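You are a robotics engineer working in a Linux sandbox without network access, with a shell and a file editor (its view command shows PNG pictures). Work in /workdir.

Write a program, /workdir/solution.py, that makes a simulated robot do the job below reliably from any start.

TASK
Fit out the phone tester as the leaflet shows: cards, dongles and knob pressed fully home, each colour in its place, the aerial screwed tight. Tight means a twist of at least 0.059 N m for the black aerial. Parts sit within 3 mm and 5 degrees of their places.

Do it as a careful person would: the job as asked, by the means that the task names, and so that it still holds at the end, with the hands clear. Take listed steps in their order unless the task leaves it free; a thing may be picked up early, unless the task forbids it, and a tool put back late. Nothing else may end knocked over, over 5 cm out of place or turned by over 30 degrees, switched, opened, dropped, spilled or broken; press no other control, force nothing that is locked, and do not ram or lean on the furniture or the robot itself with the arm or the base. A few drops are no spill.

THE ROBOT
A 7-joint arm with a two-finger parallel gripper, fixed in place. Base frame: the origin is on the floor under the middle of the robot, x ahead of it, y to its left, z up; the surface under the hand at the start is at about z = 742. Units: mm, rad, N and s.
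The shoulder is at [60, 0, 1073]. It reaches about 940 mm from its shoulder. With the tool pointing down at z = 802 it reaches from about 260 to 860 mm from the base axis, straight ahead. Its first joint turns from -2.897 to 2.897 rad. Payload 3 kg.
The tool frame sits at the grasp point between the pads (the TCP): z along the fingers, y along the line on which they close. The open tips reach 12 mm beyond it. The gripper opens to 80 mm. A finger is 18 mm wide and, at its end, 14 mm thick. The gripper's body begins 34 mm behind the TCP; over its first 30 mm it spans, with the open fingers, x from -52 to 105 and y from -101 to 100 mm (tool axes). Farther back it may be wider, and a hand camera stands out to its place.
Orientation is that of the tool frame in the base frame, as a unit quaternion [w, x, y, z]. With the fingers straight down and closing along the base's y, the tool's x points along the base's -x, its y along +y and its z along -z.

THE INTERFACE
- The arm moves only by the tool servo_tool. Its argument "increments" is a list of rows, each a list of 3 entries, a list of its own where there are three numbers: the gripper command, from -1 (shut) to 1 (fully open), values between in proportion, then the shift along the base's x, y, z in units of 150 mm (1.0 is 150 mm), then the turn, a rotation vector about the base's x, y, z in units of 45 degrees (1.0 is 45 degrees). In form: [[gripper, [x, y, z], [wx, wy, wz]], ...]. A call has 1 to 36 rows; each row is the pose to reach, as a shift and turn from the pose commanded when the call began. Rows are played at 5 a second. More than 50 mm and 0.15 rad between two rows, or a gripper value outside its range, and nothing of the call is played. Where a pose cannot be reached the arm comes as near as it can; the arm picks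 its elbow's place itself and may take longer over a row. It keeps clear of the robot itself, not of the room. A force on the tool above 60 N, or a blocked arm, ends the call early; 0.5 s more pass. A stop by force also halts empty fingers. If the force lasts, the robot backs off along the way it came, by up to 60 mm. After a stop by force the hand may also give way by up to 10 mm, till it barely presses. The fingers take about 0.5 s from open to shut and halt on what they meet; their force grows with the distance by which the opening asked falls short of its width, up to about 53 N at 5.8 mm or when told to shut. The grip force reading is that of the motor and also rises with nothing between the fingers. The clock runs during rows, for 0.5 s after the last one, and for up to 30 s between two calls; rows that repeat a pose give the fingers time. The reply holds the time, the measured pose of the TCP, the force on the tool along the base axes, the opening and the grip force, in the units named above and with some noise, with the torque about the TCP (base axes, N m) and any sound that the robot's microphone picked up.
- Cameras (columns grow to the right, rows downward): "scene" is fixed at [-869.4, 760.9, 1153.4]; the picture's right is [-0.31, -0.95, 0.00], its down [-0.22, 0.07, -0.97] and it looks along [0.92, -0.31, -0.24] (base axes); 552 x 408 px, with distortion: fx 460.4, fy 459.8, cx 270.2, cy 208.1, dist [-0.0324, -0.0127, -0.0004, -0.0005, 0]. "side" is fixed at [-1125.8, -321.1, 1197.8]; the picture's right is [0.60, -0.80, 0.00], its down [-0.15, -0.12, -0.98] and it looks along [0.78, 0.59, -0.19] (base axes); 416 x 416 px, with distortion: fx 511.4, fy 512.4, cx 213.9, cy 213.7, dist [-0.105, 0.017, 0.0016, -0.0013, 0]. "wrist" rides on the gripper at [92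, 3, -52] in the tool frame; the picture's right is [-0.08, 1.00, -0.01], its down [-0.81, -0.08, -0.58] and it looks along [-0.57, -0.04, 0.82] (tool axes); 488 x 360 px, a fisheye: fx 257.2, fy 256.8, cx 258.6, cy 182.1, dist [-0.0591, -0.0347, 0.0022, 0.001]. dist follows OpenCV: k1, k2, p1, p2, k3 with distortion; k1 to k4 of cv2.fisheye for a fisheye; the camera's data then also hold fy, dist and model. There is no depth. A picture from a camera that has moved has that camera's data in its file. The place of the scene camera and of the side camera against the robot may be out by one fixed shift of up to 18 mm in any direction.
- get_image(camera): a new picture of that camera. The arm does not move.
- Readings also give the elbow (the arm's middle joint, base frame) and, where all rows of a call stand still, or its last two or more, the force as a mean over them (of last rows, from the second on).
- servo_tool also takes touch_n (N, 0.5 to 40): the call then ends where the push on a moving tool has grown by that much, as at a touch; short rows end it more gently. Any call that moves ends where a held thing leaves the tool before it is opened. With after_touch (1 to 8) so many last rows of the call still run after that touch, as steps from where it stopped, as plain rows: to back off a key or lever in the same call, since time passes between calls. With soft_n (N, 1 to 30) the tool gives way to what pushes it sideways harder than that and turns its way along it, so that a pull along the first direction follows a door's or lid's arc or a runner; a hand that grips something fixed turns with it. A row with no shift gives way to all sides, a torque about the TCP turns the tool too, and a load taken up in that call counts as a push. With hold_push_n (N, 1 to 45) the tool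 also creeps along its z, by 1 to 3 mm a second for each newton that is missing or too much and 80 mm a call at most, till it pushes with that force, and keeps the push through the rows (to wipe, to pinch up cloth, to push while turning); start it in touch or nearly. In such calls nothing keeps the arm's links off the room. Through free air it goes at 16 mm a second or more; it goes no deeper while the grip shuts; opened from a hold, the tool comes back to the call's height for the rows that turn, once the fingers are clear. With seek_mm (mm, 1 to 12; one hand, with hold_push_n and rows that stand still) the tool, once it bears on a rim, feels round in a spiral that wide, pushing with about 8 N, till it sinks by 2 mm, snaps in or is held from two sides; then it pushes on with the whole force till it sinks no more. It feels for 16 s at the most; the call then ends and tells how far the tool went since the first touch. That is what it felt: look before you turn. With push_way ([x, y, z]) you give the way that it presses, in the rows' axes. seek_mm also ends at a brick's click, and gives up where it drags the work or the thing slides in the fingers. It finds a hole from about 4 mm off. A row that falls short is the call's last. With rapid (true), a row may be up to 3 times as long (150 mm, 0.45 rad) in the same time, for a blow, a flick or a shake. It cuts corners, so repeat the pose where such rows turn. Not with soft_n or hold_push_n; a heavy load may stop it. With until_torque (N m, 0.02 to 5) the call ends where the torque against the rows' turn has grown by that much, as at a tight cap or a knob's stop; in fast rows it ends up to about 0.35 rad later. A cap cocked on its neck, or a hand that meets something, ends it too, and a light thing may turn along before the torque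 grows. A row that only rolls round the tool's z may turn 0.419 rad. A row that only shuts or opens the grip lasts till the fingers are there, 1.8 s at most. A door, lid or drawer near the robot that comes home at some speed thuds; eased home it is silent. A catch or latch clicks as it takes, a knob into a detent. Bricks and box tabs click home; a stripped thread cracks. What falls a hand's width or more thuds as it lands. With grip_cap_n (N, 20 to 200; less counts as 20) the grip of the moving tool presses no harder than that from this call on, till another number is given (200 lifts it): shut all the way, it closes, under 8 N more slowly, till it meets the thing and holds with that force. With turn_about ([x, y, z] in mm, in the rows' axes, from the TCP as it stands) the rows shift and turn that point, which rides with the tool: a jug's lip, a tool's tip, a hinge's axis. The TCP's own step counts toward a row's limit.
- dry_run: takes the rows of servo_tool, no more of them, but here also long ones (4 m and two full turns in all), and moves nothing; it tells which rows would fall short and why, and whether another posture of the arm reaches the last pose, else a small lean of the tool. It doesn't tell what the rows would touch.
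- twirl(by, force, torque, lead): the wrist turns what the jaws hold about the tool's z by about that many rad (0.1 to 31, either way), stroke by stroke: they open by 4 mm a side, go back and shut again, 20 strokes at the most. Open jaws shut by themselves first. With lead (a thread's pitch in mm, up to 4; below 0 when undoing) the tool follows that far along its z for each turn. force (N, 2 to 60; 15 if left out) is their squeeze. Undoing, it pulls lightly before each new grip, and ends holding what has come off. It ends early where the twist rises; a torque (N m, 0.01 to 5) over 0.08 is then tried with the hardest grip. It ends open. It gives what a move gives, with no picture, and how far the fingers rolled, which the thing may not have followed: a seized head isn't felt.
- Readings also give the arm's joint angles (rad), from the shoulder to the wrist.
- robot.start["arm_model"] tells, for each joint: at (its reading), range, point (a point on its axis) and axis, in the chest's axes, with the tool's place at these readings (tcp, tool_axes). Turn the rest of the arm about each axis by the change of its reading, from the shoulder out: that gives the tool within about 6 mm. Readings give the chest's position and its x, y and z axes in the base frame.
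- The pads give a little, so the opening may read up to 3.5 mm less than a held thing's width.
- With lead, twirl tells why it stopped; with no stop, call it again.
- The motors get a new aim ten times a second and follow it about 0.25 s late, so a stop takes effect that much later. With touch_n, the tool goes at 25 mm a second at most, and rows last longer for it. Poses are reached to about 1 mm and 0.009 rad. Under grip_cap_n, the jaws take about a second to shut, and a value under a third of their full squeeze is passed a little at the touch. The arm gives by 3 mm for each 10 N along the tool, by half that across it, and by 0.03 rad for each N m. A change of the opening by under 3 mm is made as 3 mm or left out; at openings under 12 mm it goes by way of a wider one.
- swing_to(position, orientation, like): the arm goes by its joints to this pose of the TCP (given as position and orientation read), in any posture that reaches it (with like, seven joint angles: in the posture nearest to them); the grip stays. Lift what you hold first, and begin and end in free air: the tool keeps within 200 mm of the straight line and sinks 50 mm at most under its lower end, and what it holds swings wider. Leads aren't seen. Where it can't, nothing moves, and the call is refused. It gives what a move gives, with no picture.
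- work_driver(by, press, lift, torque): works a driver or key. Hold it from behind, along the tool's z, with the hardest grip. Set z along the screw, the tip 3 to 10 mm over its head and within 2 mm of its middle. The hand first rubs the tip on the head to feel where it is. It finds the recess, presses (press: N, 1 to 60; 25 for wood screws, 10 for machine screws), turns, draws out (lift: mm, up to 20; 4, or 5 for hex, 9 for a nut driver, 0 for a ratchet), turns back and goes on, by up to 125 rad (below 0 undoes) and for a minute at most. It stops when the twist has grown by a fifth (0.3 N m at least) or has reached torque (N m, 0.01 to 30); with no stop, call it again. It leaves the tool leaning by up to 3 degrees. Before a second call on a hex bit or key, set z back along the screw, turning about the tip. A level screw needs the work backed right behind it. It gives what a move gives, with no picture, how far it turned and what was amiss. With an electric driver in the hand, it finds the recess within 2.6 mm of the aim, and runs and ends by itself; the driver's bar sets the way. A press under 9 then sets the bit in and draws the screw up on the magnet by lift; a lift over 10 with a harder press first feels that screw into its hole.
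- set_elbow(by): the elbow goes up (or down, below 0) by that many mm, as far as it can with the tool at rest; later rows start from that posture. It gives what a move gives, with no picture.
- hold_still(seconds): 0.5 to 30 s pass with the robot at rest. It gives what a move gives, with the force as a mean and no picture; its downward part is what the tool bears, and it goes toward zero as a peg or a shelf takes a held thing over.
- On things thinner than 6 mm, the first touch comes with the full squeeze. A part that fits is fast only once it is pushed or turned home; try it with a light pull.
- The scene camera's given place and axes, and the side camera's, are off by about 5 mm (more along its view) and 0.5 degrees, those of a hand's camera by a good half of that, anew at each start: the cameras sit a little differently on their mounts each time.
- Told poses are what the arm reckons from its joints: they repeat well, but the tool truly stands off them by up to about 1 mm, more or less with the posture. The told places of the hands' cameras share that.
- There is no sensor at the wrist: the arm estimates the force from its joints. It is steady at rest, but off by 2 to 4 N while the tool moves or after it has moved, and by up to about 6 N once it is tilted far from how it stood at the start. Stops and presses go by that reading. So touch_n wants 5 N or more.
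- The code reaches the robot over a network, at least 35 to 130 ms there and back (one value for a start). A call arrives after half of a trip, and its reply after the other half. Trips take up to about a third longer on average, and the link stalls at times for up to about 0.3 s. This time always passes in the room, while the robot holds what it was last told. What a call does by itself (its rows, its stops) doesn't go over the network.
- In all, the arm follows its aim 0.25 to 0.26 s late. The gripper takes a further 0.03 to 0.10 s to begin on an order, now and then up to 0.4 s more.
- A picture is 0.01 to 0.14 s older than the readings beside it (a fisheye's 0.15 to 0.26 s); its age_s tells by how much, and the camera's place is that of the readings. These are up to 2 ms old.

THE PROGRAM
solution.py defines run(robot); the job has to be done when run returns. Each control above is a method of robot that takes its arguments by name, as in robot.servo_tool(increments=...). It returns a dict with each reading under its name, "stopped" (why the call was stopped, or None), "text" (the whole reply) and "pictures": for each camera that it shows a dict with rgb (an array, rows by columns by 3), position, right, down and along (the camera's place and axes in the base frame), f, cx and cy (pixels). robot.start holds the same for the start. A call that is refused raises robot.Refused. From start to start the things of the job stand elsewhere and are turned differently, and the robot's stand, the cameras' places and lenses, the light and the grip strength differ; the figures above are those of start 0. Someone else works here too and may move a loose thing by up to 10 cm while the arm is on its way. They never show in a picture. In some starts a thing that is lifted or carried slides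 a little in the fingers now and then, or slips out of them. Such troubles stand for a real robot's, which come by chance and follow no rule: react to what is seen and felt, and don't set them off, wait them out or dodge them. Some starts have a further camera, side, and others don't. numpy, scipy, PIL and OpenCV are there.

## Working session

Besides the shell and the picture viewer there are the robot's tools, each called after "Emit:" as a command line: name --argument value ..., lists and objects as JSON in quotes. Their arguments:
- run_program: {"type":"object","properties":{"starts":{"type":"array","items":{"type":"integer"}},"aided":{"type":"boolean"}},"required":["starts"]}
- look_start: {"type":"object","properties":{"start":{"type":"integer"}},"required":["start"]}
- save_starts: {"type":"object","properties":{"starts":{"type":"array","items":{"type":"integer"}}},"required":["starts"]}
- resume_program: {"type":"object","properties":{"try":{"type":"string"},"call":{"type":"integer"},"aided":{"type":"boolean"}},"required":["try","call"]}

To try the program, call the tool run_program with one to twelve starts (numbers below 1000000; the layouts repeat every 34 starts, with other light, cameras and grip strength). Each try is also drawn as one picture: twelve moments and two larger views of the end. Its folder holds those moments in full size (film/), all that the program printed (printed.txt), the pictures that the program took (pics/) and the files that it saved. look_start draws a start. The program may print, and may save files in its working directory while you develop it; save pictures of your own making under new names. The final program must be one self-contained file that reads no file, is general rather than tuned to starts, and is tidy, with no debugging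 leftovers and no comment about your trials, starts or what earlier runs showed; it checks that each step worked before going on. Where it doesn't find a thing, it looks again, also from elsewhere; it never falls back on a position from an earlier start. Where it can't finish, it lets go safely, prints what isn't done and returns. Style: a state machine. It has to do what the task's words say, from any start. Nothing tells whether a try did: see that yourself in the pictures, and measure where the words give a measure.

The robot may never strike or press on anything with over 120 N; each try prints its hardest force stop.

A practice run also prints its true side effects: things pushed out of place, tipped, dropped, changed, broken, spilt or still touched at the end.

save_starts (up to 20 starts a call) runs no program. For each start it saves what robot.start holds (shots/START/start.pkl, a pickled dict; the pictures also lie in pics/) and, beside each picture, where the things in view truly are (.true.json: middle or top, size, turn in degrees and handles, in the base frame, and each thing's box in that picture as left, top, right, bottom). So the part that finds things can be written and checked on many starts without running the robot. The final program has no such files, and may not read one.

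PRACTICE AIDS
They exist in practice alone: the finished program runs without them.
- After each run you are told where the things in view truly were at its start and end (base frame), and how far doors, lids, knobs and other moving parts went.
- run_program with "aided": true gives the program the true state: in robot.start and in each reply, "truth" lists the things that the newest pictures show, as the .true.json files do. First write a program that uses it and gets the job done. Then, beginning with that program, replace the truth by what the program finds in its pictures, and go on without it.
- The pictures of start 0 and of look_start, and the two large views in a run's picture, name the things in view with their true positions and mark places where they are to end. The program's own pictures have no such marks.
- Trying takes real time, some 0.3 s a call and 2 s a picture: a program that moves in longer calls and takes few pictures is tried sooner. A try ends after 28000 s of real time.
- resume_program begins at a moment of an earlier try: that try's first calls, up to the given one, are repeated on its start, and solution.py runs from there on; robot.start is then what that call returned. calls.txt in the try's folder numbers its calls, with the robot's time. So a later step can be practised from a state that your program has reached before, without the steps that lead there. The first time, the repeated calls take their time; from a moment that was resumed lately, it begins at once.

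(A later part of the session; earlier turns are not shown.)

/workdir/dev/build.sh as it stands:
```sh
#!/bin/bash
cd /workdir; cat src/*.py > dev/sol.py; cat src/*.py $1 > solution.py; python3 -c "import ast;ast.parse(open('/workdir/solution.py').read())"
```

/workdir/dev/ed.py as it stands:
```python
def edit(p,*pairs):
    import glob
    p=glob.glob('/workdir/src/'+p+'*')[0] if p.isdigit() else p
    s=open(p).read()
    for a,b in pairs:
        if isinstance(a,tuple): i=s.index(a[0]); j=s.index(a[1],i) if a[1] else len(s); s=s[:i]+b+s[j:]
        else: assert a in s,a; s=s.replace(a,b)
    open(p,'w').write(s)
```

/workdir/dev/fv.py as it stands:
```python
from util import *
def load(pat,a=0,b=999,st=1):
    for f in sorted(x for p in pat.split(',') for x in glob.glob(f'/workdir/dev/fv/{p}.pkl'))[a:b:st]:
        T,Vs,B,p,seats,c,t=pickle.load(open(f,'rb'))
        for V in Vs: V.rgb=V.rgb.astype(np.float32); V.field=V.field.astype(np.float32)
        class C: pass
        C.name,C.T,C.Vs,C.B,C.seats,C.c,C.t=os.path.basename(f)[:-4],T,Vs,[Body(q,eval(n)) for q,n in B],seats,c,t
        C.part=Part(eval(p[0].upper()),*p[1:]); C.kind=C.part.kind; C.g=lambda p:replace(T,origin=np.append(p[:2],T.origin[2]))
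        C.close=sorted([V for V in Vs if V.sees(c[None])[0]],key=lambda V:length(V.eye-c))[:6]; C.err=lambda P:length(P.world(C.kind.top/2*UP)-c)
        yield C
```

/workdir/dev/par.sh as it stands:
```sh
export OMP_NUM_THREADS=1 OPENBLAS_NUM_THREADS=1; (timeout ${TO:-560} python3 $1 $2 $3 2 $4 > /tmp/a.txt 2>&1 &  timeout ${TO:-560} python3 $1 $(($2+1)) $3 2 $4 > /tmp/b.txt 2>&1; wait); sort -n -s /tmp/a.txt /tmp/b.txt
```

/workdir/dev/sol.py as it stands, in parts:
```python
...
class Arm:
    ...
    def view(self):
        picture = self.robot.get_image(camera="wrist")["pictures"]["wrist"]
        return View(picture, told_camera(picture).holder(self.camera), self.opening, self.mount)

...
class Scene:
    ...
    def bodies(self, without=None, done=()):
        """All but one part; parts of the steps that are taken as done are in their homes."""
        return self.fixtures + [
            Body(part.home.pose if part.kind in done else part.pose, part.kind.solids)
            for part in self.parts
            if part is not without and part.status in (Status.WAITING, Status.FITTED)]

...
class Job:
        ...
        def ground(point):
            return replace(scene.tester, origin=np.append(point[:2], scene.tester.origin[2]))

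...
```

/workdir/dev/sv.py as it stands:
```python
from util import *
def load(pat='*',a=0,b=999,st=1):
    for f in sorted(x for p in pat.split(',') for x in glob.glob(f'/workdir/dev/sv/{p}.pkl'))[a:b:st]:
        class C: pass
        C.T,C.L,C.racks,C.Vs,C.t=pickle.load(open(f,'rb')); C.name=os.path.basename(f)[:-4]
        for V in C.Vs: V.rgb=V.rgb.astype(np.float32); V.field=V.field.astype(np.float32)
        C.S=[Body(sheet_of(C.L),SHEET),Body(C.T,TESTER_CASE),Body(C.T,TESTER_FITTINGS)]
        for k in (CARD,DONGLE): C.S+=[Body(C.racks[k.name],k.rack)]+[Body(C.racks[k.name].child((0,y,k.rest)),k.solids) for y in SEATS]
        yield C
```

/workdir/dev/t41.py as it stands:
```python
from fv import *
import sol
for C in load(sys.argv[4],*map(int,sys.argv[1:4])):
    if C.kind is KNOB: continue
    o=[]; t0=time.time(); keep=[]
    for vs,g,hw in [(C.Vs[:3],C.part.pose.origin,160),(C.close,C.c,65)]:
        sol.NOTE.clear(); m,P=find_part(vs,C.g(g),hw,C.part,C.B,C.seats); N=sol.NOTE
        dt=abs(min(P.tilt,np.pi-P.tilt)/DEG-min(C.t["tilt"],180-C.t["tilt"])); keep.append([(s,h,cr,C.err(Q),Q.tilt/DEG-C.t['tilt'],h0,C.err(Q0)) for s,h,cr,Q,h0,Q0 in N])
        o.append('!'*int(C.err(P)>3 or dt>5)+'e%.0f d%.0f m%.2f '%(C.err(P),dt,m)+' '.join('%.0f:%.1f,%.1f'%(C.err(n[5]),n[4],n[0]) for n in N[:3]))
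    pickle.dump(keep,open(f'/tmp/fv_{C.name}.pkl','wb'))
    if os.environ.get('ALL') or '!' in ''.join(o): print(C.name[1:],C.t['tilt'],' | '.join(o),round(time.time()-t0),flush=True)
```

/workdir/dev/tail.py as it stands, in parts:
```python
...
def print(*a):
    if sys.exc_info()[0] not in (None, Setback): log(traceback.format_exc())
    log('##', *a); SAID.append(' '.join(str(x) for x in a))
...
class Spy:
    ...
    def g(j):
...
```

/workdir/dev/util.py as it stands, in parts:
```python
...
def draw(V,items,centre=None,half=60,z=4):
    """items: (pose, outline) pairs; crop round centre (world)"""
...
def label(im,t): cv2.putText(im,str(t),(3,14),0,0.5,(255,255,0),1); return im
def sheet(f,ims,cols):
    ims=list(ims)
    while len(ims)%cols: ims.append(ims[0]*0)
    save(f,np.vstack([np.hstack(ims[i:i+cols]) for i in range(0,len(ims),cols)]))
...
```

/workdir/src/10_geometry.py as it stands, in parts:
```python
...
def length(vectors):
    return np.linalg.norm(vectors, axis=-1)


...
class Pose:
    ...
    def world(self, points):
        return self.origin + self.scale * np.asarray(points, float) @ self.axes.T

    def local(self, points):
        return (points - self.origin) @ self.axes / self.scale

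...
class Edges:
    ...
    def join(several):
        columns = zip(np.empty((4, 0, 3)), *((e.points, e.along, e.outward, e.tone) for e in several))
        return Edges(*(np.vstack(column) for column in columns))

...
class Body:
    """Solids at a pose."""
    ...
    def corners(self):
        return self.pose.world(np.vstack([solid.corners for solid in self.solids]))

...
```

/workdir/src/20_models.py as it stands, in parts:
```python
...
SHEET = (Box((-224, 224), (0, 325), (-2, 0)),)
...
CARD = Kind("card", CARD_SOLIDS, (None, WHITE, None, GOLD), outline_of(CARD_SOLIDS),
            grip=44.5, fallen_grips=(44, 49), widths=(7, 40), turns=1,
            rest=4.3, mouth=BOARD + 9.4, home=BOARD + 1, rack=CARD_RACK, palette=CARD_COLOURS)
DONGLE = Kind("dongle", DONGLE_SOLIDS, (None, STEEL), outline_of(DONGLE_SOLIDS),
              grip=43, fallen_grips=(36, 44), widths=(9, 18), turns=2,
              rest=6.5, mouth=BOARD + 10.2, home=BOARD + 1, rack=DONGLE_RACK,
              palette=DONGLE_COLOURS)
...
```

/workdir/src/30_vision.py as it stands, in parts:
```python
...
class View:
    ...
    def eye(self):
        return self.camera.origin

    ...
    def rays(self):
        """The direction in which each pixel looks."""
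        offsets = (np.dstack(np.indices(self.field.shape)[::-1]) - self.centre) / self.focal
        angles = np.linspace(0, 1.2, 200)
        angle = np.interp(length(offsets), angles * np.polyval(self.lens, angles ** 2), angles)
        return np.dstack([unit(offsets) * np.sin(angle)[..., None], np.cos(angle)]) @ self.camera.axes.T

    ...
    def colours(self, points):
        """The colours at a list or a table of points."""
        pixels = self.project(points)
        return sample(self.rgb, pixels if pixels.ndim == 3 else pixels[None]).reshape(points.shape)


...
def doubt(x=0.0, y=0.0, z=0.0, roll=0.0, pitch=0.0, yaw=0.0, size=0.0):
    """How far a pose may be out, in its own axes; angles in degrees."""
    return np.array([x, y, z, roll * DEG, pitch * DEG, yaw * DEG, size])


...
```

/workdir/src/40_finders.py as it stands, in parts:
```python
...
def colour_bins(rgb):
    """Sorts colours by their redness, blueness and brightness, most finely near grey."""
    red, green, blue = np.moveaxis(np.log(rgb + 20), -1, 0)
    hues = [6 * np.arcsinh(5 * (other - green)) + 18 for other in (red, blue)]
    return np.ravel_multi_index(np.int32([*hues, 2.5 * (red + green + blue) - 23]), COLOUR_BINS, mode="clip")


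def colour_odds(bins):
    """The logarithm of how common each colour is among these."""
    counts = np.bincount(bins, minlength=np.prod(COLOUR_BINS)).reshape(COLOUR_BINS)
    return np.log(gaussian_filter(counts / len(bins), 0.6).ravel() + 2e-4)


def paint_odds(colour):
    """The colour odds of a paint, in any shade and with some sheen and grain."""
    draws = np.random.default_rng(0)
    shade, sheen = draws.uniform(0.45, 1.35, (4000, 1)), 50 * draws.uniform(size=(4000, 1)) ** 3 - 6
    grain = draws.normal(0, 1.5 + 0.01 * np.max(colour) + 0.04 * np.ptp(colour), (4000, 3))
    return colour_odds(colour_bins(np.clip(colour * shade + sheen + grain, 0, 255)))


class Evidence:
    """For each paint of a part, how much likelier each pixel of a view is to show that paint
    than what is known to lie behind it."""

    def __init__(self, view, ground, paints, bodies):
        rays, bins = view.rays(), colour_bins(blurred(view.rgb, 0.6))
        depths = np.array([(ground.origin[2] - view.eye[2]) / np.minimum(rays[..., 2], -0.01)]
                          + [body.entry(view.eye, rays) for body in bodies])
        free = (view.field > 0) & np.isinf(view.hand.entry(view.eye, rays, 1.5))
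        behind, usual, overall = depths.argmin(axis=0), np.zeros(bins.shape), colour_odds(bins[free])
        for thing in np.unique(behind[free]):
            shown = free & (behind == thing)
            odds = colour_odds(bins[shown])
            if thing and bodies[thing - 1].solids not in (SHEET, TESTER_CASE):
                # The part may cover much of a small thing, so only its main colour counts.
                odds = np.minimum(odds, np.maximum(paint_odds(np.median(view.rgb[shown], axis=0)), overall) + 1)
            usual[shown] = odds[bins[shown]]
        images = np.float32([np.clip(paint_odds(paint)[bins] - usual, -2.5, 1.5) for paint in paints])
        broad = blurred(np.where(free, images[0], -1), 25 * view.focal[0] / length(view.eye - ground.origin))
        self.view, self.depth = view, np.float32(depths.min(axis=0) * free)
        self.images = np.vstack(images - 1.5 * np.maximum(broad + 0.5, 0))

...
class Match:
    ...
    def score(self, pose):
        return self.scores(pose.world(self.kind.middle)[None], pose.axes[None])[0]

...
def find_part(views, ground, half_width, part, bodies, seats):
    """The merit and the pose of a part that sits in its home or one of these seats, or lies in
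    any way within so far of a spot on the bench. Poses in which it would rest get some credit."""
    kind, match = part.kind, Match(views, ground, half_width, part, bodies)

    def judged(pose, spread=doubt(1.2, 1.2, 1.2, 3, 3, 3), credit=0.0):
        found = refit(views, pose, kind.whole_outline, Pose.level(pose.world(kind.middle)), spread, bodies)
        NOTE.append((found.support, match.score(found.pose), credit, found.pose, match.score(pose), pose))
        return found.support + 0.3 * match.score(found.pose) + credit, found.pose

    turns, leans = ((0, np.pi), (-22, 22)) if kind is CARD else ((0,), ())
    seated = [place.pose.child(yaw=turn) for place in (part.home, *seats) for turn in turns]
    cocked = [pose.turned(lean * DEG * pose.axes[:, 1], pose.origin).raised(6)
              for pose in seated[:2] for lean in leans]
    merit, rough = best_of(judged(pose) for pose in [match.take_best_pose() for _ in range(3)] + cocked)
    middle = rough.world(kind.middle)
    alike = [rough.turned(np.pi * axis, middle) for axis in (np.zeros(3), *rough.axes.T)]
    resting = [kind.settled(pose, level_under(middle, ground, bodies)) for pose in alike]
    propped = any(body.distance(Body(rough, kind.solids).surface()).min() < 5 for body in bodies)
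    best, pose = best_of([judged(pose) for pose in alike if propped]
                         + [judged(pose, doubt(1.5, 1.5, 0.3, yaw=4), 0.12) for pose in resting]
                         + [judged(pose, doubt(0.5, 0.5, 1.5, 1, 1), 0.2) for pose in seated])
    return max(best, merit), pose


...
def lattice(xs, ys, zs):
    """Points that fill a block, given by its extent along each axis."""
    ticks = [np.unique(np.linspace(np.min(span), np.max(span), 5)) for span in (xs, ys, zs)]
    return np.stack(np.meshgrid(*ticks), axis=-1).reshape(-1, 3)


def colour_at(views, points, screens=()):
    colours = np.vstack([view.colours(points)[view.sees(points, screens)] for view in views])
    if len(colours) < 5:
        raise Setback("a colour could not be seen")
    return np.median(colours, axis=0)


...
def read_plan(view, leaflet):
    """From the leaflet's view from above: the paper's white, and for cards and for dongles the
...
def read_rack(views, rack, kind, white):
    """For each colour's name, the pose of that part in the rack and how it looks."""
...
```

```bash
cd /workdir/dev; python3 - <<'E'
from ed import edit
edit('40',('''    if on_shaft.support > 0.75:
        return on_shaft.support, on_shaft.pose''','''    if on_shaft.support > 0.62:
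        return 1.0, on_shaft.pose'''))
E
bash build.sh dev/tail.py; for i in $(seq 56); do pgrep -f t41.py >/dev/null || break; sleep 10; done; cat /tmp/a.txt /tmp/b.txt | sort | tail -n +7; ls /tmp/fv_*.pkl | wc -l
```

```text
24_18_47_blue-card 86 !e11 d0 m0.59 5:0.2,0.6 9:0.1,0.5 213:-0.1,0.5 | !e9 d19 m0.52 8:0.1,0.5 8:0.1,0.6 105:-0.1,0.2 27
24_21_65_black-card 106 !e1 d6 m1.14 2:0.8,0.9 191:0.1,0.5 207:-0.0,0.4 | e1 d1 m1.15 1:0.7,0.9 1:0.7,0.9 59:-0.1,0.6 25
24_25_43_blue-card 107 !e26 d8 m0.66 20:0.0,0.7 196:-0.1,0.0 176:-0.1,0.1 | !e27 d2 m0.59 20:-0.0,0.6 104:-0.1,0.1 106:-0.1,0.4 21
25_10_79_red-card 86 !e12 d3 m0.73 8:0.0,0.7 85:-0.1,0.1 188:-0.1,0.1 | !e166 d85 m0.24 46:-0.1,0.0 95:-0.1,0.1 97:-0.1,0.1 26
25_28_145_green-card 57 e1 d0 m0.71 2:0.0,0.7 143:-0.1,0.3 86:-0.1,0.2 | !e24 d21 m0.57 21:-0.1,0.5 22:-0.1,0.6 106:-0.1,0.1 27
25_29_68_black-card 52 !e7 d50 m0.41 176:-0.0,0.3 139:-0.1,0.1 154:-0.1,0.3 | !e58 d6 m0.57 73:-0.1,0.2 68:-0.1,0.3 61:-0.1,0.4 14
25_30_340_black-card 111 !e63 d16 m0.80 10:0.2,0.6 64:-0.1,0.8 206:-0.1,0.3 | e1 d1 m0.93 3:0.6,0.8 64:-0.1,0.6 29:0.1,0.6 15
25_30_78_blue-card 86 e1 d0 m1.15 2:0.6,0.9 83:-0.1,0.2 158:-0.1,0.0 | !e30 d85 m0.54 28:0.1,0.5 10:0.0,0.4 106:-0.1,0.2 15
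25_33_307_white-dongle 90 !e216 d55 m0.70 128:0.1,0.5 20:0.1,0.6 209:-0.1,0.7 | !e168 d87 m0.68 34:-0.1,0.5 86:-0.0,0.6 76:-0.1,0.7 7
148
```

```bash
cd /workdir/dev; cat > t45.py <<'E'
from fv import *
ims=[]
for C in load(sys.argv[1]):
    for V in C.close[:int(sys.argv[2])]:
        ims.append(label(draw(V,[],C.c,50,1.5),C.name[4:])); E=Evidence(V,C.g(C.c),C.part.paints,C.B); W=copy.copy(V); H=len(V.rgb)
        e=E.images[:H]; W.rgb=np.clip(np.dstack([e*170,e*170,-e*60]),0,255); ims.append(draw(W,[],C.c,50,1.5))
    print(C.name,C.T.local(C.c).round(),C.part.paints[0].round(),[V.colours(C.c[None])[0].round() for V in C.close[:2]])
sheet('/workdir/v/a.png',ims,8)
E
python3 t45.py '024_18_47_*,024_25_43_*,025_10_79_*,025_28_145*,025_30_78_*,025_33_307*,024_16_1255*,021_9_503*,025_29_68_*,021_1_199*' 2
```

```text
021_1_199_yellow-dongle [318.  84.   4.] [158. 140.  30.] [array([188., 166.,  25.], dtype=float32), array([178., 159.,  38.], dtype=float32)]
021_9_503_aerial [  30. -155.   43.] [38. 41. 40.] [array([53., 54., 48.], dtype=float32), array([41., 44., 40.], dtype=float32)]
024_16_1255_white-dongle [ -45. -109.    9.] [215. 192. 167.] [array([158., 139., 115.], dtype=float32), array([163., 144., 123.], dtype=float32)]
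024_18_47_blue-card [  4. -26.  39.] [ 68.  91. 128.] [array([180., 190., 199.], dtype=float32), array([ 75.,  98., 126.], dtype=float32)]
024_25_43_blue-card [-45. -16.  38.] [ 90. 117. 166.] [array([ 67., 108., 170.], dtype=float32), array([ 66.,  99., 151.], dtype=float32)]
025_10_79_red-card [-47.  -5.  39.] [145.  82.  86.] [array([136.,  85.,  90.], dtype=float32), array([223., 217., 226.], dtype=float32)]
025_28_145_green-card [-197.  -44.   35.] [ 67. 108.  75.] [array([37., 59., 38.], dtype=float32), array([14., 58., 33.], dtype=float32)]
025_29_68_black-card [-191.  -89.   32.] [73. 73. 78.] [array([25., 24., 24.], dtype=float32), array([23., 20., 19.], dtype=float32)]
025_30_78_blue-card [ -38. -115.    3.] [ 84. 108. 157.] [array([ 44.,  72., 137.], dtype=float32), array([ 49.,  81., 150.], dtype=float32)]
025_33_307_white-dongle [ 140. -126.    9.] [235. 224. 223.] [array([238., 223., 215.], dtype=float32), array([197., 183., 174.], dtype=float32)]
```

View /workdir/v/a.png

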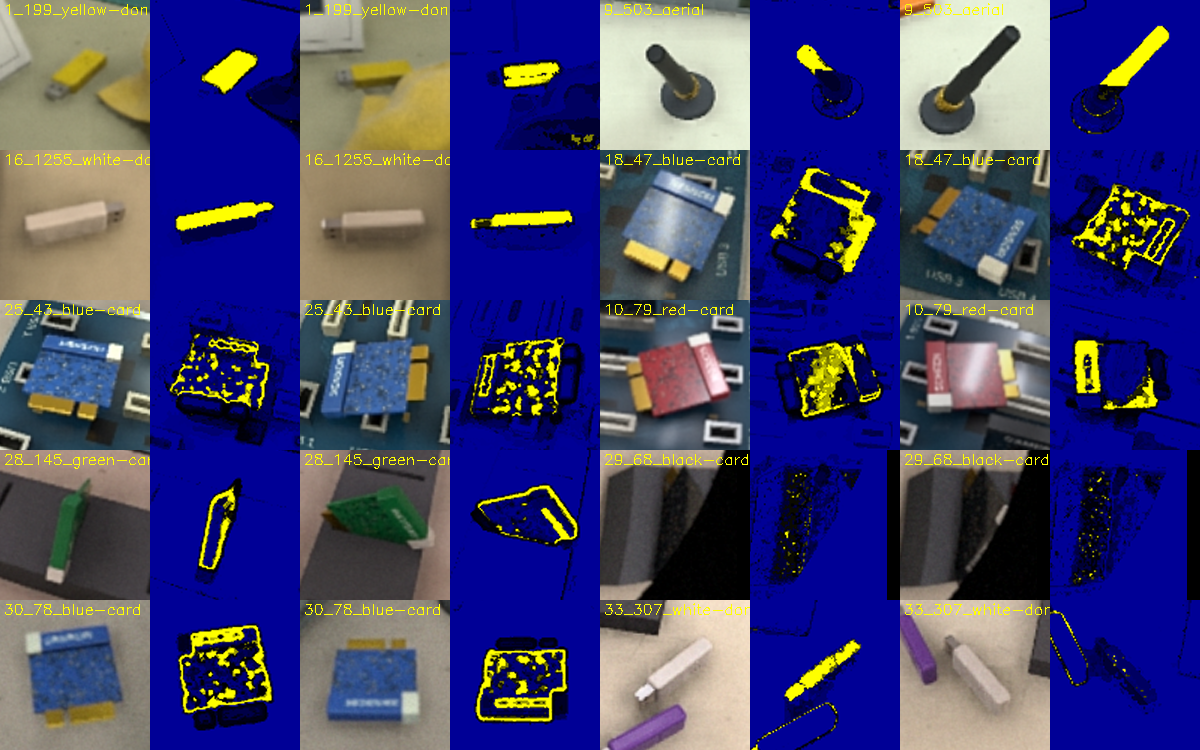

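```bash
cd /workdir/dev; python3 - <<'E'
from ed import edit
edit('40',(('def paint_odds(colour):','class Evidence'),'''def paint_odds(colour, surroundings):
    """The colour odds of a paint in any shade, with some sheen, grain and light from its surroundings."""
    draws = np.random.default_rng(0)
    shade, depth, sheen, tint = draws.uniform(size=(4, 6000, 1))
    looks = colour + 1.1 * depth ** 2 * (colour - np.mean(colour))
    looks += 0.8 * tint ** 4 * (surroundings * np.mean(colour) / np.mean(surroundings) - looks)
    grain = draws.normal(0, 1.5 + 0.01 * np.max(colour) + 0.04 * np.ptp(colour), looks.shape)
    return colour_odds(colour_bins(np.clip(looks * (0.35 + shade) + 50 * sheen ** 4 - 6 + grain, 0, 255)))


'''),
('''                odds = np.minimum(odds, np.maximum(paint_odds(np.median(view.rgb[shown], axis=0)), overall) + 1)''',
'''                main = np.median(view.rgb[shown], axis=0)
                odds = np.minimum(odds, np.maximum(paint_odds(main, main), overall) + 1)'''),
('''        images = np.float32([np.clip(paint_odds(paint)[bins]''','''        bench = np.median(view.rgb[free & (behind == behind[free].min())], axis=0)
        images = np.float32([np.clip(paint_odds(paint, bench)[bins]'''),
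('found.support + 0.3 * match','found.support + 0.45 * match'))
E
bash build.sh dev/tail.py; echo '024_18_47_*,024_25_43_*,025_10_79_*,025_28_145*,025_30_78_*,025_33_307*,024_16_1255*,021_9_503*,025_29_68_*,021_1_199*,021_22_299*,025_30_340*,025_27_711*,025_27_769*,025_26_131*,025_30_503*,025_6_118*,025_27_485*,021_4_*black*' > hard.txt; set -f; ALL=1 bash -f par.sh t41.py 0 99 "$(cat hard.txt)"
```

```text
21_1_199_yellow-dongle 90 !e320 d23 m0.93 82:0.2,0.6 320:0.2,0.9 82:0.2,0.6 | e0 d0 m1.37 5:1.2,0.7 5:1.2,0.7 10:0.9,0.7 8
21_4_67_black-card 25 !e72 d35 m0.70 73:-0.1,0.7 51:-0.1,0.5 42:-0.2,0.5 | e1 d0 m0.66 35:-0.2,0.5 103:0.0,0.4 79:-0.0,0.2 15
21_22_299_orange-dongle 114 !e10 d0 m1.39 2:1.5,0.6 118:-0.1,0.5 140:-0.1,0.4 | !e10 d0 m1.36 2:1.4,0.7 2:1.3,0.7 64:-0.1,0.3 10
21_9_503_aerial 27 e0 d0 m1.01 6:0.5,0.9 16:0.0,0.7 184:-0.2,0.3 | !e17 d25 m1.01 10:0.4,0.9 9:0.4,0.9 115:-0.2,0.1 9
24_16_1255_white-dongle 90 e2 d0 m1.07 3:0.4,0.7 99:-0.1,0.1 101:-0.1,0.0 | e2 d0 m1.04 3:0.4,0.8 108:-0.1,0.0 108:-0.1,0.2 8
24_25_43_blue-card 107 !e5 d1 m0.78 9:0.1,0.7 206:-0.1,0.0 175:-0.1,0.0 | e1 d1 m0.92 2:0.3,0.9 42:-0.1,0.7 6:0.1,0.7 16
24_18_47_blue-card 86 e1 d0 m1.27 1:1.1,0.8 214:-0.1,0.5 155:-0.1,0.0 | e1 d1 m1.08 2:0.8,0.8 108:-0.1,0.2 96:-0.1,0.5 16
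25_26_131_yellow-dongle 62 e0 d1 m1.34 2:1.1,0.9 181:0.4,0.5 143:-0.1,0.4 | e0 d1 m1.37 1:1.1,0.9 142:-0.2,0.5 105:-0.3,0.3 9
25_27_711_white-dongle 90 e2 d0 m1.08 8:0.7,0.5 8:0.7,0.5 158:-0.1,0.3 | !e4 d0 m0.71 11:0.3,0.5 11:0.3,0.6 85:-0.1,0.0 9
25_28_145_green-card 57 e1 d0 m0.83 3:0.3,0.7 145:-0.1,0.5 89:-0.1,0.2 | e1 d0 m0.78 4:0.2,0.7 99:-0.1,0.1 90:-0.1,0.1 17
25_30_340_black-card 111 !e65 d8 m0.62 11:0.2,0.5 198:-0.1,0.7 64:-0.1,0.7 | e1 d1 m0.95 4:0.4,0.8 63:-0.1,0.7 23:0.1,0.6 16
25_30_78_blue-card 86 e1 d0 m1.77 2:1.8,0.9 2:1.8,0.9 92:-0.1,0.2 | e1 d0 m1.68 2:1.6,0.9 2:1.6,0.9 127:-0.1,0.1 13
25_6_118_yellow-dongle 90 e2 d0 m1.51 4:1.3,0.7 87:-0.1,0.0 145:-0.1,0.0 | e2 d0 m1.34 4:1.2,0.7 110:-0.1,0.1 89:0.1,0.3 8
25_10_79_red-card 86 e1 d2 m1.01 3:0.5,0.9 73:-0.1,0.0 169:-0.1,0.1 | e1 d1 m0.88 19:0.0,0.6 6:0.1,0.7 88:-0.1,0.2 17
25_27_485_yellow-dongle 66 e1 d1 m1.19 2:0.6,0.9 72:-0.0,0.5 143:-0.1,0.1 | e1 d1 m0.87 7:0.2,0.7 70:0.0,0.5 102:-0.1,0.0 9
25_27_769_orange-dongle 16 e2 d0 m1.38 2:0.9,1.0 188:-0.1,0.2 139:0.0,0.4 | e2 d0 m1.21 2:0.7,1.0 83:-0.1,0.4 91:-0.1,0.0 10
25_29_68_black-card 52 !e162 d15 m0.76 187:-0.0,0.3 136:-0.1,0.2 162:-0.0,0.8 | !e66 d6 m0.63 81:-0.1,0.1 72:-0.1,0.4 71:-0.1,0.4 13
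25_30_503_orange-dongle 116 e1 d1 m1.43 3:1.3,0.9 145:-0.1,0.1 109:-0.2,0.3 | e1 d1 m1.33 2:1.1,0.8 2:1.1,0.8 102:-0.2,0.2 10
25_33_307_white-dongle 90 e1 d0 m1.08 1:0.3,0.8 126:0.1,0.6 5:0.3,0.7 | e1 d0 m0.98 4:0.1,0.7 22:0.0,0.6 86:-0.1,0.0 9
```

```bash
cd /workdir/dev; python3 - <<'E'
from ed import edit
edit('40',(('        behind, usual, overall =','        bench = np.median'),'''        behind, usual = depths.argmin(axis=0), np.zeros(bins.shape)
        for thing in np.unique(behind[free]):
            # The part may cover much of a thing, so only colours that most strips of it have count.
            shown, count = free & (behind == thing), 5 if thing and bodies[thing - 1].solids is not SHEET else 1
            strips = np.array_split(bins[shown], count) + np.array_split(bins.T[shown.T], count)
            usual[shown] = np.quantile([colour_odds(strip)[bins[shown]] for strip in strips], 0.25, axis=0)
'''),('counts / len(bins)','counts / max(len(bins), 1)'),('doubt(0.5, 0.5, 1.5, 1, 1), 0.2)','doubt(0.5, 0.5, 1.5, 1, 1), 0.17)'))
E
bash build.sh dev/tail.py;  set -f; ALL=1 bash -f par.sh t41.py 0 99 "$(cat hard.txt)"; python3 -c "
import pickle,numpy as np
np.set_printoptions(precision=2,suppress=True)
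print(np.array(pickle.load(open('/tmp/fv_021_22_299_orange-dongle.pkl','rb'))[1])[:8,:5])"
```

```text
21_1_199_yellow-dongle 90 !e320 d23 m0.93 82:0.2,0.6 320:0.2,0.9 82:0.2,0.6 | e0 d0 m1.37 5:1.2,0.7 5:1.2,0.7 10:0.9,0.7 8
21_4_67_black-card 25 e0 d0 m1.03 9:0.5,0.6 37:0.3,0.7 86:0.0,0.3 | e1 d0 m0.95 1:0.3,0.8 95:0.2,0.2 3:0.3,0.9 16
21_22_299_orange-dongle 114 !e10 d0 m1.51 12:1.8,0.7 170:-0.1,0.7 101:-0.4,0.3 | !e10 d0 m1.52 11:1.7,0.7 58:-0.0,0.4 98:-0.7,0.3 10
21_9_503_aerial 27 e0 d0 m1.15 5:0.8,0.9 169:0.3,0.6 116:-0.1,0.1 | e0 d0 m1.13 5:0.7,0.9 19:0.4,0.7 114:-0.2,0.2 11
24_16_1255_white-dongle 90 e2 d0 m1.09 3:0.4,0.8 141:0.2,0.5 175:0.5,0.5 | e2 d0 m1.04 3:0.4,0.8 59:0.2,0.0 100:-0.1,0.0 8
24_25_43_blue-card 107 e1 d2 m1.58 3:1.6,0.9 3:1.6,0.9 172:-0.1,0.1 | e1 d1 m1.57 3:1.7,0.9 3:1.7,0.9 3:1.7,0.9 17
24_18_47_blue-card 86 e1 d0 m1.64 1:1.8,0.8 1:1.8,0.9 1:1.7,0.9 | e1 d1 m1.54 1:1.8,0.8 1:1.8,0.8 1:1.8,0.8 17
25_26_131_yellow-dongle 62 e0 d1 m1.41 2:1.3,0.9 140:-0.1,0.0 182:0.4,0.5 | e0 d1 m1.45 2:1.3,0.9 141:-0.2,0.2 105:-0.3,0.3 10
25_27_711_white-dongle 90 !e8 d0 m0.84 13:0.7,0.4 140:-0.0,0.6 167:-0.0,0.3 | !e20 d0 m0.69 23:0.6,0.4 23:0.6,0.4 22:0.6,0.4 10
25_28_145_green-card 57 e1 d0 m0.97 2:0.6,0.7 80:-0.1,0.0 95:-0.1,0.1 | e1 d1 m0.94 3:0.5,0.7 119:-0.1,0.1 99:-0.1,0.1 17
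25_30_340_black-card 111 e2 d0 m1.10 3:0.9,0.8 191:-0.2,0.1 179:0.1,0.2 | e1 d1 m1.27 3:1.2,0.7 8:0.9,0.5 9:0.8,0.6 16
25_30_78_blue-card 86 e1 d0 m1.77 2:1.8,0.9 2:1.8,0.9 86:-0.1,0.0 | e1 d0 m1.69 2:1.6,0.9 2:1.6,0.9 103:-0.1,0.0 14
25_6_118_yellow-dongle 90 e2 d0 m1.52 3:1.3,0.7 125:-0.0,0.2 87:-0.1,0.0 | e2 d0 m1.33 5:1.2,0.7 92:-0.1,0.1 80:0.0,0.3 7
25_10_79_red-card 86 e1 d1 m1.63 2:1.7,0.9 2:1.7,0.9 178:-0.1,0.0 | e1 d1 m1.60 4:1.7,0.9 4:1.7,0.9 19:0.5,0.6 18
25_27_485_yellow-dongle 66 e1 d1 m1.70 2:1.8,0.9 121:-0.1,0.3 2:1.6,0.9 | e1 d1 m1.72 1:1.8,0.9 72:-0.0,0.3 8:0.7,0.5 10
25_27_769_orange-dongle 16 e2 d0 m1.54 2:1.3,1.0 191:-0.1,0.5 95:-0.1,0.2 | e2 d0 m1.49 1:1.2,1.0 85:0.1,0.4 82:-0.1,0.4 10
25_29_68_black-card 52 !e7 d50 m0.38 187:-0.0,0.3 154:-0.0,0.4 142:-0.1,0.2 | !e63 d13 m0.50 47:-0.1,0.5 65:-0.1,0.5 68:-0.1,0.4 13
25_30_503_orange-dongle 116 e1 d1 m1.54 3:1.6,0.9 122:-0.2,0.2 230:-0.1,0.3 | e1 d1 m1.46 2:1.4,0.8 2:1.4,0.8 100:-0.2,0.2 10
25_33_307_white-dongle 90 e1 d0 m1.06 118:0.5,0.5 1:0.3,0.7 22:0.1,0.6 | e1 d0 m0.98 2:0.2,0.7 21:0.0,0.6 86:0.1,0.6 9
[[  0.75   1.53   0.     9.98 -46.89]
 [  0.38  -0.09   0.    58.66  46.14]
 [  0.28  -0.97   0.    98.67  15.54]
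 [  0.84   1.51   0.     9.88 -47.61]
 [  0.78   1.48   0.     0.71   1.87]
 [  0.79   1.49   0.     0.84   1.77]
 [  0.84   1.5    0.     9.88 -47.51]
 [  0.45   1.16   0.12  19.15 -24.  ]]
```

```bash
cd /workdir/dev; python3 t45.py '021_22_299*,025_27_711*,025_29_68_*' 6
```

```text
021_22_299_orange-dongle [138. -22.  18.] [190.  99.  26.] [array([160.,  76.,  10.], dtype=float32), array([183.,  93.,  24.], dtype=float32)]
025_27_711_white-dongle [ 52. -92.   6.] [232. 216. 202.] [array([232., 216., 200.], dtype=float32), array([197., 180., 167.], dtype=float32)]
025_29_68_black-card [-191.  -89.   32.] [73. 73. 78.] [array([25., 24., 24.], dtype=float32), array([23., 20., 19.], dtype=float32)]
```

View /workdir/v/a.png

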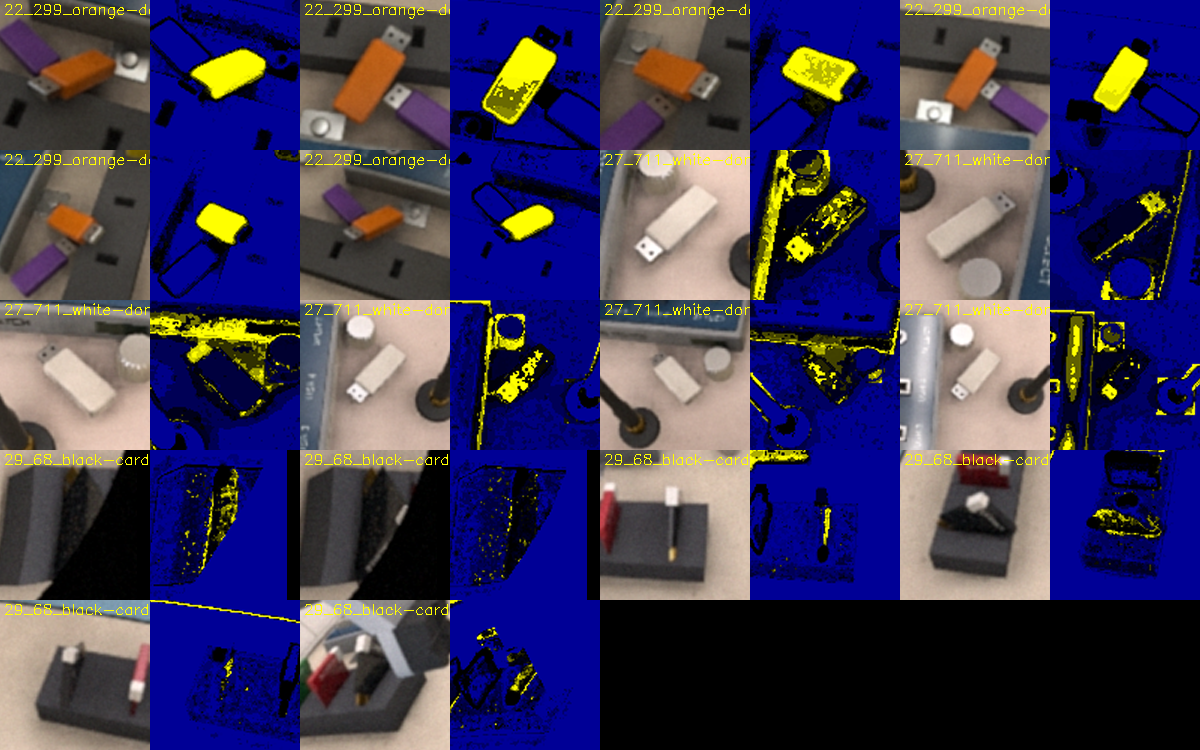

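```bash
cd /workdir/dev; python3 - <<'E'
from ed import edit
edit('40',(('        behind, usual = depths','        images = np.float32'),'''        behind, heights = depths.argmin(axis=0), view.eye[2] + depths.min(axis=0) * rays[..., 2]
        bare = free & (behind == behind[free].min())
        bench, usual = np.median(view.rgb[bare], axis=0), colour_odds(bins[bare])[bins] - (behind > 0)
        for (index, body), top in itertools.product(enumerate(bodies, 1), (False, True)):
            # The part may cover much of a face, so only colours that most strips of it have count.
            face = free & (behind == index) & ((heights > body.corners()[:, 2].max() - 1) == top)
            strips = [strip for pixels in (bins[face], bins.T[face.T])
                      for strip in np.array_split(pixels, 1 if body.solids is SHEET else 5) if len(strip)]
            if strips:
                odds = np.quantile([colour_odds(strip)[bins[face]] for strip in strips], 0.3, axis=0)
                usual[face] = np.maximum(usual[face], odds)
'''),
('''        return found.support + 0.45 * match.score(found.pose) + credit, found.pose''',
'''        sunk = max(ground.origin[2] - 1 - Body(found.pose, kind.solids).corners()[:, 2].min(), 0)
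        return found.support + 0.45 * match.score(found.pose) - 0.05 * sunk + credit, found.pose'''),
('''    patch = lattice((-0.25, 0.25), 0, (41, 46)) * (kind.widths[1], 0, 1)
    colours = [colour_at(views, pose.world(patch)) for pose in poses]
''','''    patch = lattice((-0.25, 0.25), 0, (28, 36)) * (kind.widths[1], 0, 1)
    colours = [colour_at(views, pose.world(patch), [Body(other, kind.solids) for other in poses if other is not pose])
               for pose in poses]
'''),('1.1 * depth ** 2','0.6 * depth ** 2'),('(0.35 + shade)','(0.5 + 1.2 * shade ** 1.5)'))
E
bash build.sh dev/tail.py; cat > t46.py <<'E'
from sv import *
P={}
for C in load('*'):
    white,_=read_plan(C.Vs[-1],C.L); o=[]
    for k in (CARD,DONGLE):
        for n,(pose,col) in read_rack(C.Vs,C.racks[k.name],k,white).items():
            t=C.t.get(f'{n} {k.name}'); P[C.name.rsplit('_',1)[0],f'{n} {k.name}']=col
            if t and length((pose.origin-t['centre'])[:2])>5: o.append('WRONG '+n)
            if C.name in('025_29_0','025_30_0','025_28_0','025_27_0'): o.append(f'{n}{col.round()}')
    if o: print(C.name,*o)
pickle.dump(P,open('paints.pkl','wb'))
E
python3 t46.py; python3 - <<'E'
from ed import edit
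edit('/workdir/dev/fv.py',("        C.close=","        col=PAINTS.get(('_'.join(C.name.split('_')[:2]),C.part.name))\n        if col is not None: C.part.paints=[col if q is None else r for q,r in zip(C.kind.paints,C.part.paints)]\n        C.close="),("def load","PAINTS=pickle.load(open('/workdir/dev/paints.pkl','rb'))\ndef load"))
E
set -f; ALL=1 bash -f par.sh t41.py 0 99 "$(cat hard.txt)" | sed -E 's/ [0-9]+:[-0-9.]+,[0-9.]+ [0-9]+:[-0-9.]+,[0-9.]+ (\||[0-9]+$)/ \1/g'
```

```text
025_27_0 red[96. 52. 44.] green[70. 98. 75.] blue[ 62.  71. 101.] black[44. 42. 40.] white[183. 166. 152.] orange[170.  80.  30.] yellow[162. 125.  29.] purple[ 81.  47. 100.]
025_28_0 red[97. 46. 43.] green[50. 74. 52.] blue[50. 61. 91.] black[32. 29. 29.] white[171. 157. 150.] yellow[148. 119.  24.] orange[151.  72.  18.] purple[77. 43. 92.]
025_29_0 black[68. 67. 67.] red[117.  69.  70.] green[23. 51. 29.] blue[18. 35. 63.] white[182. 170. 161.] yellow[163. 125.  34.] orange[157.  70.  33.] purple[71. 43. 93.]
025_30_0 blue[ 81. 102. 119.] green[72. 99. 77.] red[85. 36. 29.] black[34. 37. 36.] white[194. 199. 183.] orange[157.  73.  32.] purple[ 70.  45. 104.] yellow[141. 116.  24.]
21_1_199_yellow-dongle 90 !e320 d25 m0.98 80:0.1,0.5 | e1 d0 m1.33 5:1.1,0.7 9
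21_4_67_black-card 25 e0 d0 m1.03 2:0.5,0.8 | e1 d0 m0.90 1:0.2,0.8 17
21_22_299_orange-dongle 114 !e10 d1 m1.47 3:1.7,0.7 | !e10 d0 m1.48 3:1.6,0.8 11
21_9_503_aerial 27 e0 d0 m1.15 6:0.8,0.9 | e0 d0 m1.12 6:0.7,0.9 11
24_16_1255_white-dongle 90 e2 d0 m1.13 3:0.6,0.7 | e2 d0 m1.09 3:0.6,0.8 9
24_25_43_blue-card 107 e1 d2 m1.53 3:1.5,0.9 | e1 d1 m1.50 3:1.5,0.9 17
24_18_47_blue-card 86 e1 d1 m1.56 2:1.8,0.8 | e1 d1 m1.44 2:1.6,0.8 17
25_26_131_yellow-dongle 62 e0 d1 m1.42 2:1.3,0.9 | e0 d1 m1.46 2:1.3,0.9 10
25_27_711_white-dongle 90 !e166 d55 m0.32 7:0.7,0.5 | !e19 d0 m0.66 17:0.5,0.4 10
25_28_145_green-card 57 e1 d0 m0.88 3:0.4,0.7 | e1 d0 m0.82 4:0.3,0.7 18
25_30_340_black-card 111 e2 d0 m1.02 3:0.8,0.8 | e1 d1 m1.27 2:1.2,0.8 17
25_30_78_blue-card 86 !e176 d85 m-0.05 26:-0.0,0.6 | !e176 d84 m0.10 26:-0.1,0.4 15
25_6_118_yellow-dongle 90 e2 d0 m1.47 4:1.3,0.8 | e2 d0 m1.30 5:1.2,0.7 8
25_10_79_red-card 86 e1 d1 m1.44 3:1.3,0.9 | e1 d1 m1.44 3:1.4,0.9 18
25_27_485_yellow-dongle 66 e1 d1 m1.69 2:1.7,0.9 | e1 d1 m1.72 1:1.8,0.9 10
25_27_769_orange-dongle 16 e2 d0 m1.54 2:1.3,1.0 | e2 d0 m1.48 1:1.2,1.0 10
25_29_68_black-card 52 e2 d1 m0.75 1:0.2,0.7 | !e6 d50 m0.48 19:-0.0,0.5 14
25_30_503_orange-dongle 116 e1 d1 m1.48 3:1.5,0.9 | e1 d1 m1.40 3:1.4,0.8 10
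25_33_307_white-dongle 90 !e6 d0 m0.92 13:0.9,0.6 | !e6 d0 m0.93 11:0.8,0.5 10
```

```bash
cd /workdir/dev; python3 - <<'E'
from ed import edit
edit('40',(('    shade, depth, sheen, tint','    grain ='),'''    shade, sheen, tint = draws.uniform(size=(3, 6000, 1))
    looks = colour + 0.8 * (2 * tint - 1) ** 3 * (surroundings * np.mean(colour) / np.mean(surroundings) - colour)
'''),
('''        sunk = max(ground.origin[2] - 1 - Body(found.pose, kind.solids).corners()[:, 2].min(), 0)
''','''        sunk = np.clip(ground.origin[2] - 1 - Body(found.pose, kind.solids).corners()[:, 2].min(), 0, 3)
'''),
('''lattice((-0.25, 0.25), 0, (28, 36))''','lattice((-0.25, 0.25), 0, (30, 47))'),
('''    colours = [colour_at(views, pose.world(patch), [Body(other, kind.solids) for other in poses if other is not pose])
               for pose in poses]
''','''    colours = [colour_at(views, pose.world(patch), [Body(other, kind.solids) for other in poses if other is not pose], 0.6)
               for pose in poses]
'''),
('''def colour_at(views, points, screens=()):
''','''def colour_at(views, points, screens=(), share=1.0):
    """The colour at these points, from the share of the samples that has the least sheen."""
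'''),
('    return np.median(colours, axis=0)','    return np.median(colours[np.argsort(colours.min(axis=1))[:int(share * len(colours))]], axis=0)'))
E
bash build.sh dev/tail.py; python3 t46.py; set -f; ALL=1 bash -f par.sh t41.py 0 99 "$(cat hard.txt)" | sed -E 's/ [0-9]+:[-0-9.]+,[0-9.]+ [0-9]+:[-0-9.]+,[0-9.]+ (\||[0-9]+$)/ \1/g'
```

```text
025_27_0 red[118.  49.  35.] green[62. 96. 67.] blue[ 58.  74. 119.] black[45. 42. 39.] white[188. 170. 155.] orange[171.  80.  31.] yellow[167. 128.  29.] purple[ 82.  47. 101.]
025_28_0 red[118.  42.  34.] green[51. 83. 59.] blue[ 51.  64. 108.] black[40. 38. 37.] white[180. 167. 157.] yellow[152. 121.  25.] orange[153.  74.  18.] purple[77. 43. 94.]
025_29_0 black[67. 65. 65.] red[138.  66.  69.] green[29. 60. 37.] blue[25. 43. 72.] white[189. 177. 169.] yellow[167. 128.  35.] orange[162.  72.  35.] purple[73. 45. 96.]
025_30_0 blue[ 73.  99. 150.] green[ 56. 105.  72.] red[100.  41.  32.] black[43. 45. 42.] white[195. 203. 185.] orange[159.  74.  32.] purple[ 71.  46. 105.] yellow[148. 120.  26.]
21_1_199_yellow-dongle 90 !e320 d23 m0.97 320:0.2,0.9 | e1 d0 m1.32 5:1.1,0.7 8
21_4_67_black-card 25 e0 d0 m1.06 2:0.5,0.8 | e1 d0 m0.91 2:0.2,0.8 17
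21_22_299_orange-dongle 114 !e10 d1 m1.50 2:1.7,0.8 | !e10 d0 m1.44 2:1.6,0.7 11
21_9_503_aerial 27 e0 d0 m1.16 6:0.8,0.9 | e0 d0 m1.13 6:0.7,0.9 11
24_16_1255_white-dongle 90 e2 d0 m1.03 3:0.3,0.8 | e2 d0 m0.99 3:0.3,0.8 9
24_25_43_blue-card 107 e1 d2 m1.55 3:1.6,0.9 | e1 d1 m1.57 3:1.7,0.9 17
24_18_47_blue-card 86 e1 d1 m1.59 1:1.8,0.9 | e1 d1 m1.46 3:1.6,0.8 16
25_26_131_yellow-dongle 62 e0 d1 m1.42 2:1.3,0.9 | e0 d1 m1.49 2:1.3,0.9 10
25_27_711_white-dongle 90 e3 d0 m0.85 7:0.7,0.5 | e3 d0 m0.62 19:0.4,0.4 10
25_28_145_green-card 57 e1 d0 m0.97 2:0.6,0.7 | e1 d0 m0.91 2:0.5,0.7 18
25_30_340_black-card 111 e2 d1 m1.10 2:0.9,0.8 | e1 d1 m1.30 2:1.3,0.8 17
25_30_78_blue-card 86 e1 d0 m1.73 2:1.7,0.9 | e1 d0 m1.65 2:1.6,0.9 14
25_6_118_yellow-dongle 90 e2 d0 m1.48 4:1.3,0.8 | e2 d0 m1.32 3:1.3,0.7 8
25_10_79_red-card 86 e1 d2 m1.63 2:1.7,0.9 | e1 d1 m1.57 4:1.7,0.9 17
25_27_485_yellow-dongle 66 e1 d1 m1.68 2:1.7,0.9 | e1 d0 m1.72 2:1.8,0.9 10
25_27_769_orange-dongle 16 e2 d0 m1.54 2:1.3,1.0 | e2 d0 m1.48 1:1.2,1.0 10
25_29_68_black-card 52 e1 d1 m0.86 174:0.2,0.4 | e1 d1 m0.72 2:0.0,0.7 16
25_30_503_orange-dongle 116 e1 d1 m1.51 3:1.5,0.9 | e1 d1 m1.47 3:1.4,0.9 11
25_33_307_white-dongle 90 !e10 d0 m1.00 13:0.9,0.5 | !e7 d0 m0.90 13:0.7,0.5 11
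```

```bash
cd /workdir/dev; python3 - <<'E'
from ed import edit
edit('40',('''        bench, usual = np.median(view.rgb[bare], axis=0), colour_odds(bins[bare])[bins] - (behind > 0)
''','''        bench = np.median(view.rgb[bare], axis=0)
        usual = np.maximum(colour_odds(bins[bare]), paint_odds(0.7 * bench, bench))[bins] - (behind > 0)
'''),
('''        return found.support + 0.45 * match''','''        support = found.support * min(found.visible / (30 * len(views)), 1)
        return support + 0.45 * match'''))
E
bash build.sh dev/tail.py; set -f; ALL=1 bash -f par.sh t41.py 0 99 '*white*,021_1_199*,025_29_68_*' | sed -E 's/ [0-9]+:[-0-9.]+,[0-9.]+ [0-9]+:[-0-9.]+,[0-9.]+ (\||[0-9]+$)/ \1/g';python3 -c "
import pickle,numpy as np
np.set_printoptions(precision=2,suppress=True)
print(np.array(pickle.load(open('/tmp/fv_021_22_299_orange-dongle.pkl','rb'))[1])[:8,:5])"
```

```text
21_1_199_yellow-dongle 90 !e320 d21 m0.43 82:0.1,0.5 | e1 d0 m1.28 5:1.1,0.7 8
21_4_455_white-dongle 0 e1 d1 m1.29 2:0.6,0.9 | e1 d1 m1.30 2:0.6,0.8 10
21_22_267_white-dongle 90 e1 d0 m1.29 2:0.9,0.8 | e1 d0 m1.08 1:0.6,0.7 9
21_9_332_white-dongle 0 e1 d1 m1.41 2:0.7,0.9 | e2 d0 m1.35 1:0.6,0.9 10
24_16_1156_white-dongle 0 e2 d1 m1.47 2:0.8,1.0 | e2 d0 m1.37 2:0.7,0.9 10
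24_16_1221_white-dongle 90 e1 d0 m0.93 1:0.3,0.6 | e1 d0 m0.94 1:0.4,0.6 8
24_16_1290_white-dongle 90 !e97 d89 m0.34 14:0.1,0.5 | !e277 d90 m0.32 14:0.1,0.4 8
24_17_359_white-dongle 90 e1 d0 m1.34 2:1.1,0.7 | e2 d0 m1.32 2:1.1,0.8 9
24_18_366_white-dongle 0 e2 d0 m1.30 2:0.5,0.9 | e1 d0 m1.27 2:0.5,0.9 10
24_16_1188_white-dongle 107 !e10 d17 m0.53 8:0.1,0.5 | !e8 d17 m0.54 12:0.1,0.4 10
24_16_1255_white-dongle 90 !e91 d90 m0.32 16:0.0,0.5 | !e20 d90 m0.27 16:0.1,0.4 8
24_16_1356_white-dongle 90 !e124 d88 m0.41 19:0.0,0.5 | !e123 d88 m0.32 17:0.1,0.4 9
24_17_393_white-dongle 90 e1 d0 m1.48 1:1.1,0.8 | e2 d0 m1.37 2:1.0,0.8 9
25_29_368_white-dongle 0 e0 d0 m1.35 2:0.7,0.9 | e0 d0 m1.31 3:0.7,0.9 10
25_33_307_white-dongle 90 e1 d0 m1.00 7:0.2,0.7 | !e7 d0 m0.47 6:0.1,0.6 9
25_27_711_white-dongle 90 e2 d0 m0.95 5:0.3,0.7 | !e23 d90 m0.33 26:0.0,0.4 9
25_29_68_black-card 52 e2 d1 m0.77 1:0.3,0.7 | e1 d1 m0.75 3:0.0,0.8 15
[[  0.71   1.36   0.     0.44   4.73]
 [  0.38  -0.17   0.    67.89  32.82]
 [  0.27  -1.12   0.    92.    27.38]
 [  0.75   1.36   0.     0.18   2.98]
 [  0.84   1.33   0.     9.98 -48.  ]
 [  0.84   1.32   0.     9.9  -48.03]
 [  0.76   1.36   0.     0.19   2.88]
 [  0.49   0.89   0.12  15.01 -24.  ]]
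```

```bash
cd /workdir/dev; python3 - <<'E'
from ed import edit
edit('40',('paint_odds(0.7 * bench, bench))','paint_odds(0.7 * bench, bench) - 1.6)'),('doubt(1.5, 1.5, 0.3, yaw=4), 0.12','doubt(3, 3, 0.3, yaw=4), 0.12'))
E
bash build.sh dev/tail.py; set -f; ALL=1 bash -f par.sh t41.py 0 99 '024_16_1[123][5689]*white*,025_33_307*,025_27_711*' | sed -E 's/ [0-9]+:[-0-9.]+,[0-9.]+ [0-9]+:[-0-9.]+,[0-9.]+ (\||[0-9]+$)/ \1/g'; python3 t45.py '025_33_307*,025_27_711*,024_16_1255*' 4
```

```text
24_16_1156_white-dongle 0 e2 d1 m1.47 2:0.8,1.0 | e2 d0 m1.39 2:0.7,0.9 10
24_16_1255_white-dongle 90 e2 d0 m1.03 3:0.3,0.8 | e2 d0 m1.00 2:0.4,0.8 9
24_16_1356_white-dongle 90 !e124 d88 m0.44 13:0.1,0.6 | e2 d0 m0.91 6:0.2,0.4 8
24_16_1188_white-dongle 107 !e13 d17 m0.56 12:0.2,0.5 | e2 d0 m0.96 2:0.2,0.9 10
24_16_1290_white-dongle 90 e1 d0 m0.95 3:0.3,0.6 | e2 d0 m0.94 2:0.4,0.6 8
25_33_307_white-dongle 90 !e8 d0 m0.86 13:0.8,0.5 | !e7 d0 m0.85 11:0.6,0.5 10
25_27_711_white-dongle 90 e2 d0 m1.09 7:0.7,0.5 | !e13 d0 m0.46 19:0.4,0.4 10
024_16_1255_white-dongle [ -45. -109.    9.] [181. 160. 138.] [array([158., 139., 115.], dtype=float32), array([163., 144., 123.], dtype=float32)]
025_27_711_white-dongle [ 52. -92.   6.] [188. 170. 155.] [array([232., 216., 200.], dtype=float32), array([197., 180., 167.], dtype=float32)]
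025_33_307_white-dongle [ 140. -126.    9.] [197. 180. 167.] [array([238., 223., 215.], dtype=float32), array([197., 183., 174.], dtype=float32)]
```

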